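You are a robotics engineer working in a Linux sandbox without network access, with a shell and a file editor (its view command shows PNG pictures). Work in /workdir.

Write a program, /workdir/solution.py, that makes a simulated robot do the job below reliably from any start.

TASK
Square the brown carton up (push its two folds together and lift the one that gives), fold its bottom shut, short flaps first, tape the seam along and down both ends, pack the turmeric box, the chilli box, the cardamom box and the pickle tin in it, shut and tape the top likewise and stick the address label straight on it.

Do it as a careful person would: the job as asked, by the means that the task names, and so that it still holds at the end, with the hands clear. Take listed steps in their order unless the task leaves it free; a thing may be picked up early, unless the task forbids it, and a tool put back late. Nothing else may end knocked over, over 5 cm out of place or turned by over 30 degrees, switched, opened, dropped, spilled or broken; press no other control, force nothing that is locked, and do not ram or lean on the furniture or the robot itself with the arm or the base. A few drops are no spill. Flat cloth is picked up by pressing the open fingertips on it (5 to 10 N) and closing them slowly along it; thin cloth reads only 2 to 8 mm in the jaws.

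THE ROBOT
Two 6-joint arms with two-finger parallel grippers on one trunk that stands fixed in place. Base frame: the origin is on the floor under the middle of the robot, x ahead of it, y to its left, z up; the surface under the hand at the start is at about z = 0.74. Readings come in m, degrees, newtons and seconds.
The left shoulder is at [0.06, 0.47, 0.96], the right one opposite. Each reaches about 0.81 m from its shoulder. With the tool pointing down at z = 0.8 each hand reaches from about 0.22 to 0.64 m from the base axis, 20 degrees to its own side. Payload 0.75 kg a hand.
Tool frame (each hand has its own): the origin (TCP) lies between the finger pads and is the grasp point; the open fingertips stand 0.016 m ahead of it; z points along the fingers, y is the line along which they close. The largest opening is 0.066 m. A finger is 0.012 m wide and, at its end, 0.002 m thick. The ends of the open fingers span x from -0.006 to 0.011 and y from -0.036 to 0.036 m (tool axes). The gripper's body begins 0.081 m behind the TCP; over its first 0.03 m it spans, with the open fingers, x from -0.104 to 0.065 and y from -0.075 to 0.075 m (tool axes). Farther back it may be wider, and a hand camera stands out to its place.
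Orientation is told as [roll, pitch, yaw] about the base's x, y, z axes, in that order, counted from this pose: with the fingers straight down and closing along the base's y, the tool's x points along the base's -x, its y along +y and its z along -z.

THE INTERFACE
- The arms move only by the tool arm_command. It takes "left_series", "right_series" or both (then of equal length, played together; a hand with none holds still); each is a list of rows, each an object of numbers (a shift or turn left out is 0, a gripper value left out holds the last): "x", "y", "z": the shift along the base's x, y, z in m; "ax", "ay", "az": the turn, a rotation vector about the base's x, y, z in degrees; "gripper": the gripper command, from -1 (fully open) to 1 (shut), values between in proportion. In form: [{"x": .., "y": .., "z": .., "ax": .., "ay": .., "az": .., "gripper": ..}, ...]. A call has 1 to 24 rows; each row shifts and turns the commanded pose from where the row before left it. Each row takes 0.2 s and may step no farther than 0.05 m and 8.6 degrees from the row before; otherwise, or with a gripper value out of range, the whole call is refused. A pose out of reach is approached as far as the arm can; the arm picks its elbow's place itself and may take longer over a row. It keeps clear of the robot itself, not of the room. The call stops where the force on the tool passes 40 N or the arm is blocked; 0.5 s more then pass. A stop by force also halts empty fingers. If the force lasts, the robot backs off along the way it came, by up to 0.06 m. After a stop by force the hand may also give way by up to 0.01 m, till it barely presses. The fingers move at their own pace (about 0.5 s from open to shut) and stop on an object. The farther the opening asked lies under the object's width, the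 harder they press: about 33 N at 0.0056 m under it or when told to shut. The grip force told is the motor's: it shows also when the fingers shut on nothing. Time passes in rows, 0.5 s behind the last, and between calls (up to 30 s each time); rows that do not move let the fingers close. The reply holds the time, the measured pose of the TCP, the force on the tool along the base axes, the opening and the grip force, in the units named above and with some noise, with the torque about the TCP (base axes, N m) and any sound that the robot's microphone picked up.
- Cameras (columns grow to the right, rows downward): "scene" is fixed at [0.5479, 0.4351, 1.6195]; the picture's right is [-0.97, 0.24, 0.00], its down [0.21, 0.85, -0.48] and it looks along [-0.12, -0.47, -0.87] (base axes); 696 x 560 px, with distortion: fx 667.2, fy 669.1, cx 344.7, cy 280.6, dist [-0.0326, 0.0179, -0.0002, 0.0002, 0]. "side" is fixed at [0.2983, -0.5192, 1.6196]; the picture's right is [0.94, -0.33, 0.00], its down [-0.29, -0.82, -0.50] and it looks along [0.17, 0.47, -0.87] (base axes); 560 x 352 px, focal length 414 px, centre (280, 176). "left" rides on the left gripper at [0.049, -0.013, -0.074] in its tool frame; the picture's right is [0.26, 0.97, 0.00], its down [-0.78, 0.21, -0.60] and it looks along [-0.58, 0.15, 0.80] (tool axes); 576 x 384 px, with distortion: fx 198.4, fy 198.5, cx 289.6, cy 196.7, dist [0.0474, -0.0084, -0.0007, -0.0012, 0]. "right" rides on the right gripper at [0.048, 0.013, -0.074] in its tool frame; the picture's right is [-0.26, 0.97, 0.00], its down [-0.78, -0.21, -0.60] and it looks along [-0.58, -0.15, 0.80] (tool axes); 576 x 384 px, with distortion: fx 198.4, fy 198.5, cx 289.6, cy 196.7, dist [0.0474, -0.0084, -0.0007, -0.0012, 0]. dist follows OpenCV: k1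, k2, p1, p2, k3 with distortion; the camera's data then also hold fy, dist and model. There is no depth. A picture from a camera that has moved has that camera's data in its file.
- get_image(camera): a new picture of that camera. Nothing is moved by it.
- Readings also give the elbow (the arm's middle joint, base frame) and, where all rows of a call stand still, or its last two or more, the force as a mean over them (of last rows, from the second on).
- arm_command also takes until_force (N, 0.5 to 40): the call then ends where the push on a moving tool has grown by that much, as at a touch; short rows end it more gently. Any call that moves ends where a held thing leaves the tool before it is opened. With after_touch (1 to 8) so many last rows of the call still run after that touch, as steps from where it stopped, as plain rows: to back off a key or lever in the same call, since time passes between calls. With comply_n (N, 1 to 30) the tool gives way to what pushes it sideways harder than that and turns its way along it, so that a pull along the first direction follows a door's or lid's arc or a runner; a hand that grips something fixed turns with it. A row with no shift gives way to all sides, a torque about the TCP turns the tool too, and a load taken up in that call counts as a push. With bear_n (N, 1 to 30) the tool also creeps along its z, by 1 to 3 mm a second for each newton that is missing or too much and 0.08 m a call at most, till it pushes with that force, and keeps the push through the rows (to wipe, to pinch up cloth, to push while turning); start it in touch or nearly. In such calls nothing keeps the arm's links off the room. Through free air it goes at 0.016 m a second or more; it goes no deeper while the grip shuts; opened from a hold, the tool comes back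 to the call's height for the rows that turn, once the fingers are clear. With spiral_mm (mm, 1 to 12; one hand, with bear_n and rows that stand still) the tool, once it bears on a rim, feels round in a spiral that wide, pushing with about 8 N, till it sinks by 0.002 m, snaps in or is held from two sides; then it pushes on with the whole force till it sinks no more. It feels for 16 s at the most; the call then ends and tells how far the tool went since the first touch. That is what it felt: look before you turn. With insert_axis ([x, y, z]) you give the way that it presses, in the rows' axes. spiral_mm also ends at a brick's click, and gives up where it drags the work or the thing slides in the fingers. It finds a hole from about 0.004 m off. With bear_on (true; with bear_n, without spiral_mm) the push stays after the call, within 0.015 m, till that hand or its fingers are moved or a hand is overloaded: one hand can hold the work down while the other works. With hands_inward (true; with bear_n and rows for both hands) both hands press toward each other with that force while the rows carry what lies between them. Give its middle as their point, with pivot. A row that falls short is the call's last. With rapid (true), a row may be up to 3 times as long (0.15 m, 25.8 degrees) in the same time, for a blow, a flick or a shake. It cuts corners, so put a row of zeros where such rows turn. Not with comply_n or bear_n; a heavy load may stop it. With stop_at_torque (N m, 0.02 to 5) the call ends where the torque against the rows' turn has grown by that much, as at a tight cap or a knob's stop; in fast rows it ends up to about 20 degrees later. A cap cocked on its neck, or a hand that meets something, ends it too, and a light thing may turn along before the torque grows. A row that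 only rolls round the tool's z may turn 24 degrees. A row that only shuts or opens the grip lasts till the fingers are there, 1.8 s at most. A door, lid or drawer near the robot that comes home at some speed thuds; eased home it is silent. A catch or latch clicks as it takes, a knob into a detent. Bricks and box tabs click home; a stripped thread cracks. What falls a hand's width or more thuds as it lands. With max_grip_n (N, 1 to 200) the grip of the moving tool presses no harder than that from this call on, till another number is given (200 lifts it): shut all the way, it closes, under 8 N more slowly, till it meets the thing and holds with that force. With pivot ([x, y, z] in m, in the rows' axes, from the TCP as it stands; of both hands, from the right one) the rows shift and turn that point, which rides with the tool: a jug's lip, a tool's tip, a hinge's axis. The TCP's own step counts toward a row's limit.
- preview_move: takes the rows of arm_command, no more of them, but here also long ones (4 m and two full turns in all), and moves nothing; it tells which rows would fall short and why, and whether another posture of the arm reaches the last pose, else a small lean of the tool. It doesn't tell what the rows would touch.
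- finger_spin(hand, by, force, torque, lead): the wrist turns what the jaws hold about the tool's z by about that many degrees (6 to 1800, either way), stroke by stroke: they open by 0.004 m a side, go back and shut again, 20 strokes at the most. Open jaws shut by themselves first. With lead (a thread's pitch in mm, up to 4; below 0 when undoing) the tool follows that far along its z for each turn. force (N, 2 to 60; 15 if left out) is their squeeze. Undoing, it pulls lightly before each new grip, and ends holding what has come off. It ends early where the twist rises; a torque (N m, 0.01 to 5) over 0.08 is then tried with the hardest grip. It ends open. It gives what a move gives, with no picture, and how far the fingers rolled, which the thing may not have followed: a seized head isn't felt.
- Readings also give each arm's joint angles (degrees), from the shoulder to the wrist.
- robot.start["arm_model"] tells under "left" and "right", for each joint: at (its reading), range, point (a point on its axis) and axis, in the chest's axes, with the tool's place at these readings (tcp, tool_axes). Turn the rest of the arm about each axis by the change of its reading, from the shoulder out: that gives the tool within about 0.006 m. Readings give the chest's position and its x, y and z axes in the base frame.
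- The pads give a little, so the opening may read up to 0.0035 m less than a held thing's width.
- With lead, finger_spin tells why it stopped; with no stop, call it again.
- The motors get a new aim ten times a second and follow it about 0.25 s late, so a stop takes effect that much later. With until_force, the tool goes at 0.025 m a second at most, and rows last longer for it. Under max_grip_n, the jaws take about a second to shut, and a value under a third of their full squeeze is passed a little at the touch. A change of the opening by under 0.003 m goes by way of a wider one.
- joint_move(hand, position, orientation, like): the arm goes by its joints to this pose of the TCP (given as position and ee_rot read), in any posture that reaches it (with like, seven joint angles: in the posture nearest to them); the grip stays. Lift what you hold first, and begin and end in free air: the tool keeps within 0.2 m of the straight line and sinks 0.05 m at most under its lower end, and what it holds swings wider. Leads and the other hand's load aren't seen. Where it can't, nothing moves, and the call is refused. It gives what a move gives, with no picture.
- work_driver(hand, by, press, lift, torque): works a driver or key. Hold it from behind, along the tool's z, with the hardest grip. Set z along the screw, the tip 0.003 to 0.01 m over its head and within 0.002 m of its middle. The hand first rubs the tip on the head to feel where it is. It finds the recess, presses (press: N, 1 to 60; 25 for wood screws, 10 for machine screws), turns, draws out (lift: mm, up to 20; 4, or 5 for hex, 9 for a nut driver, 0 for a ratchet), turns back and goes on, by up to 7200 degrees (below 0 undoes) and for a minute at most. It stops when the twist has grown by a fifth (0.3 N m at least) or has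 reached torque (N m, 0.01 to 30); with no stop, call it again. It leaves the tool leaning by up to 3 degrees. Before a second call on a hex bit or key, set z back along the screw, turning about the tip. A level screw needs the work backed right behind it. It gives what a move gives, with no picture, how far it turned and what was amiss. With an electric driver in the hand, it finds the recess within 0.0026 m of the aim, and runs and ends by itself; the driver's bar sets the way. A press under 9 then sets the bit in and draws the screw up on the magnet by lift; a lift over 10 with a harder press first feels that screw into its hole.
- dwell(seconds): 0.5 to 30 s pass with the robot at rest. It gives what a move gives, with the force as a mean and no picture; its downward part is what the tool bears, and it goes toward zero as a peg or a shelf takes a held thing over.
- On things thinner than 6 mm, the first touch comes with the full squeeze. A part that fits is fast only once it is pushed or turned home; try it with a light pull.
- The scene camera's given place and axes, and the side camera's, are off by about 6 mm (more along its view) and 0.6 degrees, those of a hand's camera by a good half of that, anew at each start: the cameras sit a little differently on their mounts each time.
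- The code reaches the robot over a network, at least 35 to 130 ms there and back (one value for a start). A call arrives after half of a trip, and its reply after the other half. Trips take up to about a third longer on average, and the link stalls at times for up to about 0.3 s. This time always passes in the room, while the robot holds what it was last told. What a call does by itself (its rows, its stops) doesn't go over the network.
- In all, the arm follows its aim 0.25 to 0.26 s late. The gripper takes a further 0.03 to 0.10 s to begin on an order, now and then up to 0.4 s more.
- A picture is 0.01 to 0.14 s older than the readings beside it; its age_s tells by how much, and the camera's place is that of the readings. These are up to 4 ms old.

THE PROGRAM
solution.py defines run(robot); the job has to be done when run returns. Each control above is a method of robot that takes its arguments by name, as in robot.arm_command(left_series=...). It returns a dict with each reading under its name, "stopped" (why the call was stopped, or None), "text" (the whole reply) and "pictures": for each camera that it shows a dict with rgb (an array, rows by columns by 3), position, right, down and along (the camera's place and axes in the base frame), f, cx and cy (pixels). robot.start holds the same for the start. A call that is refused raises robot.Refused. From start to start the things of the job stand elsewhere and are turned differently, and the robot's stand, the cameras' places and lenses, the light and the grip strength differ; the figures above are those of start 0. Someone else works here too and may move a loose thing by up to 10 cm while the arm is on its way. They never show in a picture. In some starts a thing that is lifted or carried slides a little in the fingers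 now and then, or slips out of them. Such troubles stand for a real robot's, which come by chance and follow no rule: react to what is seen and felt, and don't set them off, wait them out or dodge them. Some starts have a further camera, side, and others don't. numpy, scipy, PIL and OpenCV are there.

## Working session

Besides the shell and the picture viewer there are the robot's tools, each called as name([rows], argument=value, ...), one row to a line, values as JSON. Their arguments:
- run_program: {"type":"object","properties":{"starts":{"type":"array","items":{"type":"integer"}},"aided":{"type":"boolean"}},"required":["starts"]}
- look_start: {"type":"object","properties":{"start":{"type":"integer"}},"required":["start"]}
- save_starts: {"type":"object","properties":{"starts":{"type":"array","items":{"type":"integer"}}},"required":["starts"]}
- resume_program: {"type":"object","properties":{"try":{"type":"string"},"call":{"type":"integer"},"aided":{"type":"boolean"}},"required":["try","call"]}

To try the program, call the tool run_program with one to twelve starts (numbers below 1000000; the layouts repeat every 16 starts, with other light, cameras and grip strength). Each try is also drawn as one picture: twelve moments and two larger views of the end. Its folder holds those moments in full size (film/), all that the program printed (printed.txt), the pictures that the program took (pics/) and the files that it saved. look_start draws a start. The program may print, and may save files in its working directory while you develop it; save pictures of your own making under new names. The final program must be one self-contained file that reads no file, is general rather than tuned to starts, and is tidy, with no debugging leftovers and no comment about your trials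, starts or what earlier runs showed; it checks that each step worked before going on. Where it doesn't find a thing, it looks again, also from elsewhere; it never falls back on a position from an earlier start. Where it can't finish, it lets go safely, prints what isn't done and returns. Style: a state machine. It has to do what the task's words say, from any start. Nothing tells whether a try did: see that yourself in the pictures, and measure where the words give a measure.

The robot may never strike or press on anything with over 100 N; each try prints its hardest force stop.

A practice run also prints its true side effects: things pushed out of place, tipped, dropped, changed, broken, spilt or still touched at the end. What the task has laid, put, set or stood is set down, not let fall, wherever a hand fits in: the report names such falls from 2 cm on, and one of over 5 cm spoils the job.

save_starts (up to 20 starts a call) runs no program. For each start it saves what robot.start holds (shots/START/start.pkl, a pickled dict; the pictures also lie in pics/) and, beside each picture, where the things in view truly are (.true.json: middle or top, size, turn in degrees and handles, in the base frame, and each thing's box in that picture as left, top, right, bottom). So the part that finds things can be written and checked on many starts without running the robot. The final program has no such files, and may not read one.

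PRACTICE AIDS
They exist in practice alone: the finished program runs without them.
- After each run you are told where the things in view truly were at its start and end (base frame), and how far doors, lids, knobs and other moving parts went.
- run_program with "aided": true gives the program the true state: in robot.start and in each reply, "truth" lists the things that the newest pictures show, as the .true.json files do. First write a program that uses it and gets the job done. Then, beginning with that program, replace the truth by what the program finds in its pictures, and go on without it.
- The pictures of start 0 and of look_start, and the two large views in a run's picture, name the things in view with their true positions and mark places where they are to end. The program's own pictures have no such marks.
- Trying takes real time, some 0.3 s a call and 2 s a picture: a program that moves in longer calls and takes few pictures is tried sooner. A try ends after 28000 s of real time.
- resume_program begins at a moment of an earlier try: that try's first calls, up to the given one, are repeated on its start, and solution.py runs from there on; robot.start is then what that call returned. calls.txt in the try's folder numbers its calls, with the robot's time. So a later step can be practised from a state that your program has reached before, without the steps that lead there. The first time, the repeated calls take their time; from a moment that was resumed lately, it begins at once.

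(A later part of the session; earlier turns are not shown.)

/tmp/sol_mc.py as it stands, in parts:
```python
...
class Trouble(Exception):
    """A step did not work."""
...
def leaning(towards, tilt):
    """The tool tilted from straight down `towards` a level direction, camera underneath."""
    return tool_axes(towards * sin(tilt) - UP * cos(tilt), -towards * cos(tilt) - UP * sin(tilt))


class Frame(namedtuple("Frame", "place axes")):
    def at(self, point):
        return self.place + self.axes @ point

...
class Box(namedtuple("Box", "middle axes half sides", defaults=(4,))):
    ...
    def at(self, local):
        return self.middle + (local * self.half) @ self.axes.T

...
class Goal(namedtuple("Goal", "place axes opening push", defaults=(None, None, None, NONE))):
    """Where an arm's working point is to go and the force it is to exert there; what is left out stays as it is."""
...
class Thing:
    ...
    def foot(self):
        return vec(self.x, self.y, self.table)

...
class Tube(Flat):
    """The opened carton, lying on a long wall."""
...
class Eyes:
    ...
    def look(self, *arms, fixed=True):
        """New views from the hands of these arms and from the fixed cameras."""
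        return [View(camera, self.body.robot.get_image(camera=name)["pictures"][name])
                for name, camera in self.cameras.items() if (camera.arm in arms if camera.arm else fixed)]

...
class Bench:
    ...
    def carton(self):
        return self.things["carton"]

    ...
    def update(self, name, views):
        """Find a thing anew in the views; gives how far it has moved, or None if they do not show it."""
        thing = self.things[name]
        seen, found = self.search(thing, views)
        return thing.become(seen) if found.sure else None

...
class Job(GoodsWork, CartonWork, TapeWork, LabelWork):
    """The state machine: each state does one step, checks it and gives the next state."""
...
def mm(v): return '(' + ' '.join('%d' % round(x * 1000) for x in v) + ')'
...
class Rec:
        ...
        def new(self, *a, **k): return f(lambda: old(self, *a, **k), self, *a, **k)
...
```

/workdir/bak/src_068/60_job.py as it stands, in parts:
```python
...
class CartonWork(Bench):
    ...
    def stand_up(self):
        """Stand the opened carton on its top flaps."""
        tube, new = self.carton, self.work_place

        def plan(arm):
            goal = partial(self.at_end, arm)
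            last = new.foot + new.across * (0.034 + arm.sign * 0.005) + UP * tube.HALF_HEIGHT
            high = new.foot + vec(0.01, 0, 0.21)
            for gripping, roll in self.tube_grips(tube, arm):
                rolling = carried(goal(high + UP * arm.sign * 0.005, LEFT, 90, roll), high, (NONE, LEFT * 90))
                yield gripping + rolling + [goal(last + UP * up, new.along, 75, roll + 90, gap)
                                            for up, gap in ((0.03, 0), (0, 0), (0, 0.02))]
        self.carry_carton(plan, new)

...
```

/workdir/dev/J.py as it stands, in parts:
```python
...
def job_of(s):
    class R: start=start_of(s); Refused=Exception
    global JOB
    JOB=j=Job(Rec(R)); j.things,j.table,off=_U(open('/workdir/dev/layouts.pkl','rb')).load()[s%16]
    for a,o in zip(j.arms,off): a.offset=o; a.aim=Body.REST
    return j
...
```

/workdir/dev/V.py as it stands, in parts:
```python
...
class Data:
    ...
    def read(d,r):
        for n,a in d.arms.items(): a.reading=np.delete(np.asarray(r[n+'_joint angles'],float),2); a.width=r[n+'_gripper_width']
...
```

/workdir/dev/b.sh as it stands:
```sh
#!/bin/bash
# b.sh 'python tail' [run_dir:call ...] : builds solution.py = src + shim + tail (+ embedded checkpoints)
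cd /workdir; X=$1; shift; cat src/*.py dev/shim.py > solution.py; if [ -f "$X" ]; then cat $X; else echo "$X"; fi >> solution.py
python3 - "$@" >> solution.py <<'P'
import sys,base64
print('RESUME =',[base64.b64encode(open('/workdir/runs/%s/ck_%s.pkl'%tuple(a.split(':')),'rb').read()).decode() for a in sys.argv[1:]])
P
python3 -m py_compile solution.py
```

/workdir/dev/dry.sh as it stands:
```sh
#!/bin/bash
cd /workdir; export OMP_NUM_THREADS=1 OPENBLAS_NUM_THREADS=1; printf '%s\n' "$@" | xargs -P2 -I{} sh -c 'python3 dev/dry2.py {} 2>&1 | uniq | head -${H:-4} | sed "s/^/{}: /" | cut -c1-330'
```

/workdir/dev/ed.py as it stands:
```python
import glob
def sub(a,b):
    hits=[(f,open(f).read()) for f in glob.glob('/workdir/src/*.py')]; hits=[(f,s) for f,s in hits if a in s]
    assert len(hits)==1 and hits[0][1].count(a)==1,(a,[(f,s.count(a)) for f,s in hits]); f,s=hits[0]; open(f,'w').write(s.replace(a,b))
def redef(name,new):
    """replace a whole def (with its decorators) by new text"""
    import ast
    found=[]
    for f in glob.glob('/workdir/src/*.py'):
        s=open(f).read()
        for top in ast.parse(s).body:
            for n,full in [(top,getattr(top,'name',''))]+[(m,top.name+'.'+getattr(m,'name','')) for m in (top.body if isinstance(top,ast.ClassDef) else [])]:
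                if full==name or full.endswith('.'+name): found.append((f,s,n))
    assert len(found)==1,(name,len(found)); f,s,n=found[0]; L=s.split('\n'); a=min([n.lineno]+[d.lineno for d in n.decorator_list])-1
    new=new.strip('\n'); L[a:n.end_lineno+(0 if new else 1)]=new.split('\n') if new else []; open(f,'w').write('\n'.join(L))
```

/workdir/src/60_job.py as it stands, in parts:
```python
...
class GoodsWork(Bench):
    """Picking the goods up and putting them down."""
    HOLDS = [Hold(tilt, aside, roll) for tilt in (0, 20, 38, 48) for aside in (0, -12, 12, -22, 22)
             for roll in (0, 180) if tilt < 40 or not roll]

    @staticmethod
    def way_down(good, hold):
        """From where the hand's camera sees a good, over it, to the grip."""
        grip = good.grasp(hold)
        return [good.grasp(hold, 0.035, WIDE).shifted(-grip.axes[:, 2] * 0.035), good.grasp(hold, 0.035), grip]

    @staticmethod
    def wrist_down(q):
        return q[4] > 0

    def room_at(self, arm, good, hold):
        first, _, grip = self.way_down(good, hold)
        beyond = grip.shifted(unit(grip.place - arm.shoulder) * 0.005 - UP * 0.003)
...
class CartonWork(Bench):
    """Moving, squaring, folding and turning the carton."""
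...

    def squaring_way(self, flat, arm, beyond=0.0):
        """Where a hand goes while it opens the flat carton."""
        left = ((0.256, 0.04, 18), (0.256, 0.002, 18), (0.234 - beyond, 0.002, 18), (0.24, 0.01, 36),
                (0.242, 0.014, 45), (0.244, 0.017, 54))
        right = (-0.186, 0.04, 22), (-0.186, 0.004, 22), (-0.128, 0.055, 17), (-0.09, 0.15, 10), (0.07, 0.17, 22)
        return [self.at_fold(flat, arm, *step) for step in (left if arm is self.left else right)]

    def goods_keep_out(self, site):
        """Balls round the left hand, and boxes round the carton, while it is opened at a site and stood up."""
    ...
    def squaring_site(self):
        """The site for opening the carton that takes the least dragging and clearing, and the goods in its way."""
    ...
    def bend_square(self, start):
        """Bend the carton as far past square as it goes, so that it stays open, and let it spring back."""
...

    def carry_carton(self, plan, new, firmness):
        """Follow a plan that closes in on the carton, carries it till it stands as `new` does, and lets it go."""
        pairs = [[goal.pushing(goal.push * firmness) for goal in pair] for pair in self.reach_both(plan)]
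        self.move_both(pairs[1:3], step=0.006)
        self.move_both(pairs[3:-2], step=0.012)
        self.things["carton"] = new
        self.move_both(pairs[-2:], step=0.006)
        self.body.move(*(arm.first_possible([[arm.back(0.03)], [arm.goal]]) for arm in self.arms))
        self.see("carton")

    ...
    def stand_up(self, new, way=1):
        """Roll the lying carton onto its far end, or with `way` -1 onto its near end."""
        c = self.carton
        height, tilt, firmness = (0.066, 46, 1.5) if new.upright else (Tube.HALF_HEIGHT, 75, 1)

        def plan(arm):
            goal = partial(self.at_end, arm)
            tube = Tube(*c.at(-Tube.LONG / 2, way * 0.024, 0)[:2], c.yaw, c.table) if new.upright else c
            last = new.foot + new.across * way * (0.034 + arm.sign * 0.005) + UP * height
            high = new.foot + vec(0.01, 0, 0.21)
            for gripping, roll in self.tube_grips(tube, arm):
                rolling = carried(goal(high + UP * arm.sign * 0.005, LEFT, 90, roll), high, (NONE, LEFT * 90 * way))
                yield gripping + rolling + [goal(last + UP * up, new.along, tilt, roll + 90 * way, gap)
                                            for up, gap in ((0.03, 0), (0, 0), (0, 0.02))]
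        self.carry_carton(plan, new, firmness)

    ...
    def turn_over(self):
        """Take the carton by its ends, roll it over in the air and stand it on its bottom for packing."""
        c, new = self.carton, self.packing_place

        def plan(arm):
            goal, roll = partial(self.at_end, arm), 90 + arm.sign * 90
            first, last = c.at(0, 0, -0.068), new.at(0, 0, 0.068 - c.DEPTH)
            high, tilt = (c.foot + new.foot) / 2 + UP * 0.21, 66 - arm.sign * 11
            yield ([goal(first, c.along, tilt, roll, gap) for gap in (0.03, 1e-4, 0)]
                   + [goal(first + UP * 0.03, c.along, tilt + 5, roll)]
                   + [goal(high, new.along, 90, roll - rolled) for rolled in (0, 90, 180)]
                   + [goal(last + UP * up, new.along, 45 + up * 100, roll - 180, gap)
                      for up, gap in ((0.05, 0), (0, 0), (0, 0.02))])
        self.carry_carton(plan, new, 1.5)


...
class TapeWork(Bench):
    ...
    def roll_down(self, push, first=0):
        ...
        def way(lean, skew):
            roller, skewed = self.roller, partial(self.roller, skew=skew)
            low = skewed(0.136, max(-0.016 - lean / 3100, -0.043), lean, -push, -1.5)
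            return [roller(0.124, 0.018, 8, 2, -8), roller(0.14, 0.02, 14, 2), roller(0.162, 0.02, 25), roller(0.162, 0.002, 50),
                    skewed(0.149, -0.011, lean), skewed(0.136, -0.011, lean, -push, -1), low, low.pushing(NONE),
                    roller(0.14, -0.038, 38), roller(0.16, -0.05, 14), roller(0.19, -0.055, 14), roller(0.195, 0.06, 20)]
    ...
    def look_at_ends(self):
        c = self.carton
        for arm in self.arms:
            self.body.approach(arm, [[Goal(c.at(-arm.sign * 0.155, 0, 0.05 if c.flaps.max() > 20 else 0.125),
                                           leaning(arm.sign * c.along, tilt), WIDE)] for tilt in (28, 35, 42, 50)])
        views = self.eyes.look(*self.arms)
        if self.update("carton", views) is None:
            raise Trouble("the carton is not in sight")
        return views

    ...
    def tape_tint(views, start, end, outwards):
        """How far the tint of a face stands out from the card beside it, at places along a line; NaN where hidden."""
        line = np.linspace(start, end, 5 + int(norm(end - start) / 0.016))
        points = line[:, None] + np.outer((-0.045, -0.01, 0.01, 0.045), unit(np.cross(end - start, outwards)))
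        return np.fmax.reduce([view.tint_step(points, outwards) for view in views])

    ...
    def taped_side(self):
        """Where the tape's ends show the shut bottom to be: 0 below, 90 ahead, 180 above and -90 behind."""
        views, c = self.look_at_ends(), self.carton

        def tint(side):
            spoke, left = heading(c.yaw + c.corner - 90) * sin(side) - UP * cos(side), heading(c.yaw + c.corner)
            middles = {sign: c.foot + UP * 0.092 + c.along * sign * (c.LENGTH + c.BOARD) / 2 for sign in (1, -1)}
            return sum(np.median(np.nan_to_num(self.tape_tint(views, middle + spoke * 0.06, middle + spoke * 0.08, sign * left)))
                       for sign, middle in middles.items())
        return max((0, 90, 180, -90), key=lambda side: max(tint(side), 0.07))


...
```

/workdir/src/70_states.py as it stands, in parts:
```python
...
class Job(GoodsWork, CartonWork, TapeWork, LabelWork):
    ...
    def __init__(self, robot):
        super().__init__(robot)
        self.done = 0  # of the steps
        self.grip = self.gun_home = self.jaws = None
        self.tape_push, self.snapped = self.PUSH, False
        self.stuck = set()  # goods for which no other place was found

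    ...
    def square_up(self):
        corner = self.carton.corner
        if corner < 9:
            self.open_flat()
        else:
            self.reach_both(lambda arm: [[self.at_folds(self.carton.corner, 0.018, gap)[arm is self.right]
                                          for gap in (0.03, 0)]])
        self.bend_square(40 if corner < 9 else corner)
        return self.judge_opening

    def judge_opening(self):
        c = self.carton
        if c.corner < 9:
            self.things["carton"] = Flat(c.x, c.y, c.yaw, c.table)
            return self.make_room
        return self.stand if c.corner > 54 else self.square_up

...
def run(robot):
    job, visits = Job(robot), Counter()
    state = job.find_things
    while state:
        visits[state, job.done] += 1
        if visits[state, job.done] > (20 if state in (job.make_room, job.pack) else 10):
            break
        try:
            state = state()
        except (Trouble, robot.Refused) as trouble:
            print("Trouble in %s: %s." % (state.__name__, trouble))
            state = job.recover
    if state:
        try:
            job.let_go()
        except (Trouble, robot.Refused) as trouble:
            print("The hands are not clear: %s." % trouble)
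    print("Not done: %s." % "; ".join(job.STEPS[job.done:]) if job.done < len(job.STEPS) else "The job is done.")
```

```bash
cd /workdir; cat > /tmp/e.py <<'E'
exec(open('/workdir/dev/ed.py').read())
redef('at_fold','''
    @staticmethod
    def at_fold(flat, arm, along, up, tilt, ahead=-0.01):
        return Goal(flat.at(along, ahead, up), leaning(arm.sign * flat.along, tilt), 0.05)
''')
redef('squaring_way','''
    def squaring_way(self, flat, arm, beyond=0.0):
        """Where a hand goes while it opens the flat carton; for the left one, last, where the push makes it yield to."""
        left = ((0.256, 0.04, 18), (0.256, 0.002, 18), (0.234 - beyond, 0.002, 18), (0.24, 0.01, 36),
                (0.242, 0.014, 45), (0.244, 0.017, 54), (0.254, 0.007, 52, 0.004))
        right = (-0.186, 0.04, 22), (-0.186, 0.004, 22), (-0.128, 0.055, 17), (-0.09, 0.15, 10), (0.07, 0.17, 22)
        return [self.at_fold(flat, arm, *step) for step in (left if arm is self.left else right)]
''')
sub('''height, tilt, firmness = (0.066, 46, 1.5) if new.upright else (Tube.HALF_HEIGHT, 75, 1)''','''height, tilt = (0.066, 46) if new.upright else (Tube.HALF_HEIGHT, 75)''')
sub('''self.carry_carton(plan, new, firmness)''','''self.carry_carton(plan, new)''')
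sub('''self.carry_carton(plan, new, 1.5)''','''self.carry_carton(plan, new)''')
sub('''def carry_carton(self, plan, new, firmness):''','''def carry_carton(self, plan, new, firmness=1.5):''')
sub('''        return self.stand if c.corner > 54 else self.square_up''','''        return self.stand if c.corner > max(73 - 8 * self.bendings, 40) else self.square_up''')
sub('''        self.bend_square(40 if corner < 9 else corner)
''','''        self.bendings += 1
        self.bend_square(40 if corner < 9 else corner)
''')
sub('''        self.done = 0  # of the steps
''','''        self.done = 0  # of the steps
        self.bendings = 0  # of the carton past square
''')
redef('Bench.see','''
    def see(self, name, *arms, views=None):
        """Look for a thing from these hands and the fixed cameras; gives how far it has moved.

        One that does not show from here even after a look round has found it is taken to lie as found.
        """
        moved = self.update(name, views or self.eyes.look(*(arms or self.arms)))
        if name == self.missed:
            self.missed = None
        elif moved is None:
            self.missed = name
            raise Trouble("the %s is not in sight" % name)
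        return moved or 0.0
''')
sub('''        if self.update("carton", views) is None:
            raise Trouble("the carton is not in sight")
        return views''','''        self.see("carton", views=views)
        return views''')
sub('''            return sum(np.median(np.nan_to_num(self.tape_tint(views, middle + spoke * 0.06, middle + spoke * 0.08, sign * left)))
                       for sign, middle in middles.items())''','''            lines = [(middle + spoke * 0.06, middle + spoke * 0.08, sign * left) for sign, middle in middles.items()]
            return sum(np.sort(np.nan_to_num(self.tape_tint(views, *line)))[-2] for line in lines)''')
sub('''low = skewed(0.136, max(-0.016 - lean / 3100, -0.043), lean, -push, -1.5)''','''low = skewed(0.136, -0.013 - lean / 2500, lean, -push - 1.5, -1.5)''')
sub('''        except (Trouble, robot.Refused) as trouble:
            print("Trouble in''','''        except mishaps as trouble:
            print("Trouble in''')
sub('''        except (Trouble, robot.Refused) as trouble:
            print("The hands''','''        except mishaps as trouble:
            print("The hands''')
sub('''    state = job.find_things
''','''    state, mishaps = job.find_things, (Trouble, robot.Refused, LookupError, ValueError)
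''')
E
python3 /tmp/e.py; dev/b.sh /tmp/std.txt; for s in 47 48 49 52 53 55 57 59 61; do echo "-- $s"; grep -B16 "taped_side [0-9]* 0" runs/072_start$s/log.txt | grep tint | cut -c10- | tr '\n' ';'; echo; done
cat > /tmp/a.py <<'E'
exec(open('/workdir/dev/J.py').read())
for s in range(16):
    j=job_of(s); o=[]
    for old in (1,0):
        if old: j.squaring_way=lambda *a,j=j: Job.squaring_way(j,*a)[:6]
        else: del j.squaring_way
        try: site,g=CartonWork.squaring_site(j); o.append((mm(site.foot-j.carton.foot),mm(site.foot[:2]),len(g)))
        except Trouble as e: o.append(str(e))
    print(s,o)
E
python3 /tmp/a.py
```

```text
-- 47
scene [0 10 0] 21 20 20 20 20 23;right [0 -10 0] 13 11 8 9 8 9;side [0 -10 0] 22 23 23 20 18 24;left [0 10 0] - 1 0 1 1 2;scene [0 10 0] 1 0 1 2 1 2;right [0 -10 0] 2 0 0 1 2 0;side [0 -10 0] 2 1 2 2 0 2;left [0 10 0] 2 0 1 0 1 0;scene [0 10 0] 1 1 1 2 0 0;right [0 -10 0] 0 0 0 1 0 1;side [0 -10 0] 1 5 8 5 - -;scene [0 10 0] 1 0 0 1 0 1;right [0 -10 0] 2 2 3 2 1 3;side [0 -10 0] 3 3 3 1 1 -;
-- 48
side [0 10 0] 26 27 26 25 28 32;right [0 -10 0] 13 11 11 11 10 15;left [0 10 0] 2 1 1 3 2 1;side [0 10 0] 1 0 0 0 1 2;right [0 -10 0] 1 1 1 2 1 0;left [0 10 0] 0 1 1 0 1 0;side [0 10 0] 1 1 5 5 - 3;right [0 -10 0] 1 1 1 2 1 3;side [0 10 0] 1 0 2 0 0 1;right [0 -10 0] 5 3 2 2 2 2;
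-- 49
side [0 10 0] 27 24 25 23 25 29;right [0 -10 0] 16 13 12 8 8 13;scene [0 -10 0] 23 19 20 21 20 26;left [0 10 0] 0 1 0 0 1 1;side [0 10 0] 0 0 1 0 0 0;right [0 -10 0] 3 3 5 2 0 1;scene [0 -10 0] 2 2 1 1 1 1;left [0 10 0] 0 0 0 0 1 0;side [0 10 0] - - - 4 4 2;right [0 -10 0] 1 0 0 3 1 1;side [0 10 0] 0 0 0 0 1 0;right [0 -10 0] 3 6 1 2 3 1;scene [0 -10 0] 0 0 1 1 1 1;
-- 52
right [0 -10 0] 18 20 18 - - -;scene [0 -10 0] - - - - - 24;side [0 -10 0] 31 28 27 26 26 29;left [0 10 0] 1 0 1 1 0 1;right [0 -10 0] 1 1 2 2 2 1;side [0 -10 0] 3 1 1 0 0 1;left [0 10 0] 0 1 0 1 1 0;right [0 -10 0] 5 1 3 1 3 0;side [0 -10 0] 0 0 1 0 2 5;right [0 -10 0] 2 2 0 2 0 -;scene [0 -10 0] 2 4 2 1 1 1;side [0 -10 0] 2 1 2 0 2 1;
-- 53
right [0 -10 0] 17 16 15 12 13 13;scene [0 -10 0] 26 25 24 27 29 32;side [0 10 0] 0 0 1 1 2 0;right [0 -10 0] 2 3 3 3 1 0;left [0 10 0] 0 1 0 1 0 1;right [0 -10 0] 2 1 1 1 0 2;scene [0 -10 0] 4 0 2 1 1 1;right [0 -10 0] 1 1 1 1 1 2;scene [0 -10 0] 1 1 1 0 1 2;
-- 55
right [0 -10 0] 22 21 18 - - -;scene [0 -10 0] 23 21 21 21 23 24;side [0 -10 0] 41 36 34 34 36 35;left [0 10 0] 0 0 1 1 0 1;right [0 -10 0] 2 2 4 2 1 4;scene [0 -10 0] 2 0 2 0 - -;side [0 -10 0] - - - 5 3 3;left [0 10 0] 1 0 0 0 0 0;right [0 -10 0] 0 0 1 2 1 0;side [0 -10 0] 7 7 7 2 5 2;right [0 -10 0] 0 2 0 0 0 -;scene [0 -10 0] 2 0 1 1 3 5;side [0 -10 0] 1 1 0 0 1 0;
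-- 57
right [0 -10 0] 18 17 12 9 12 15;scene [0 -10 0] 30 31 31 33 34 29;side [0 -10 0] 25 22 21 21 22 25;left [0 10 0] 1 0 1 0 2 2;right [0 -10 0] 5 3 3 1 1 1;scene [0 -10 0] - - 3 2 2 2;left [0 10 0] 1 0 0 0 0 1;right [0 -10 0] 1 1 0 2 1 1;right [0 -10 0] 1 1 0 2 1 2;scene [0 -10 0] 0 0 0 1 1 2;side [0 -10 0] 3 4 3 3 - -;
-- 59
left [0 10 0] 1 0 1 2 0 2;side [0 10 0] 0 1 0 1 2 1;right [0 -10 0] 1 2 2 3 0 -;side [0 10 0] 0 1 0 0 0 0;scene [0 -10 0] 0 1 0 1 2 3;
-- 61
right [0 -10 0] 17 13 - - - -;scene [0 -10 0] 18 18 18 21 22 23;side [0 10 0] 0 1 1 0 0 3;right [0 -10 0] 1 1 1 2 2 2;scene [0 -10 0] 3 2 2 - - -;left [0 10 0] 0 2 1 0 0 0;right [0 -10 0] 1 2 2 1 0 1;scene [0 -10 0] 7 20 - - - -;right [0 -10 0] 2 2 - - - -;scene [0 -10 0] 2 1 3 3 1 0;
0 [('(-20 0 0)', '(435 -205)', 1), ('(-40 0 0)', '(415 -205)', 1)]
1 [('(-60 60 0)', '(399 -286)', 2), ('(-60 60 0)', '(399 -286)', 2)]
2 [('(-100 20 0)', '(399 -283)', 1), ('(-100 20 0)', '(399 -283)', 1)]
3 [('(-80 -40 0)', '(433 -169)', 2), ('(-140 -60 0)', '(373 -189)', 1)]
4 [('(-40 80 0)', '(467 -224)', 3), ('(-40 80 0)', '(467 -224)', 3)]
5 [('(-140 60 0)', '(376 -276)', 1), ('(-140 60 0)', '(376 -276)', 1)]
6 [('(-60 20 0)', '(415 -174)', 1), ('(-60 20 0)', '(415 -174)', 1)]
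7 [('(-80 80 0)', '(403 -245)', 2), ('(-80 80 0)', '(403 -245)', 2)]
8 [('(-100 40 0)', '(367 -289)', 2), ('(-100 40 0)', '(367 -289)', 2)]
9 [('(-120 40 0)', '(369 -313)', 2), ('(-120 40 0)', '(369 -313)', 2)]
10 [('(0 0 0)', '(412 -285)', 1), ('(0 0 0)', '(412 -285)', 1)]
11 [('(-60 0 0)', '(382 -201)', 0), ('(-60 0 0)', '(382 -201)', 0)]
12 [('(-80 40 0)', '(360 -316)', 3), ('(-80 40 0)', '(360 -316)', 3)]
13 [('(0 0 0)', '(467 -250)', 1), ('(-20 0 0)', '(447 -250)', 1)]
14 [('(-20 40 0)', '(465 -278)', 1), ('(-20 40 0)', '(465 -278)', 1)]
15 [('(0 0 0)', '(425 -240)', 0), ('(0 0 0)', '(425 -240)', 0)]
```

```bash
cd /workdir; sed -i 's/max(tint(side), 0.07))/max(tint(side), 0.1))/' src/60_job.py; dev/b.sh /tmp/std.txt; H=3 dev/dry.sh $(seq 64 79) | grep -v "dry ok\|halted\|is done"; grep -h "  way" /tmp/dry/*/log.txt | sort | uniq -c
```

```text
     96   way 0
     85   way 1
     12   way 2
    157   way 4
     22   way 5
      8   way 6
      4   way 7
```

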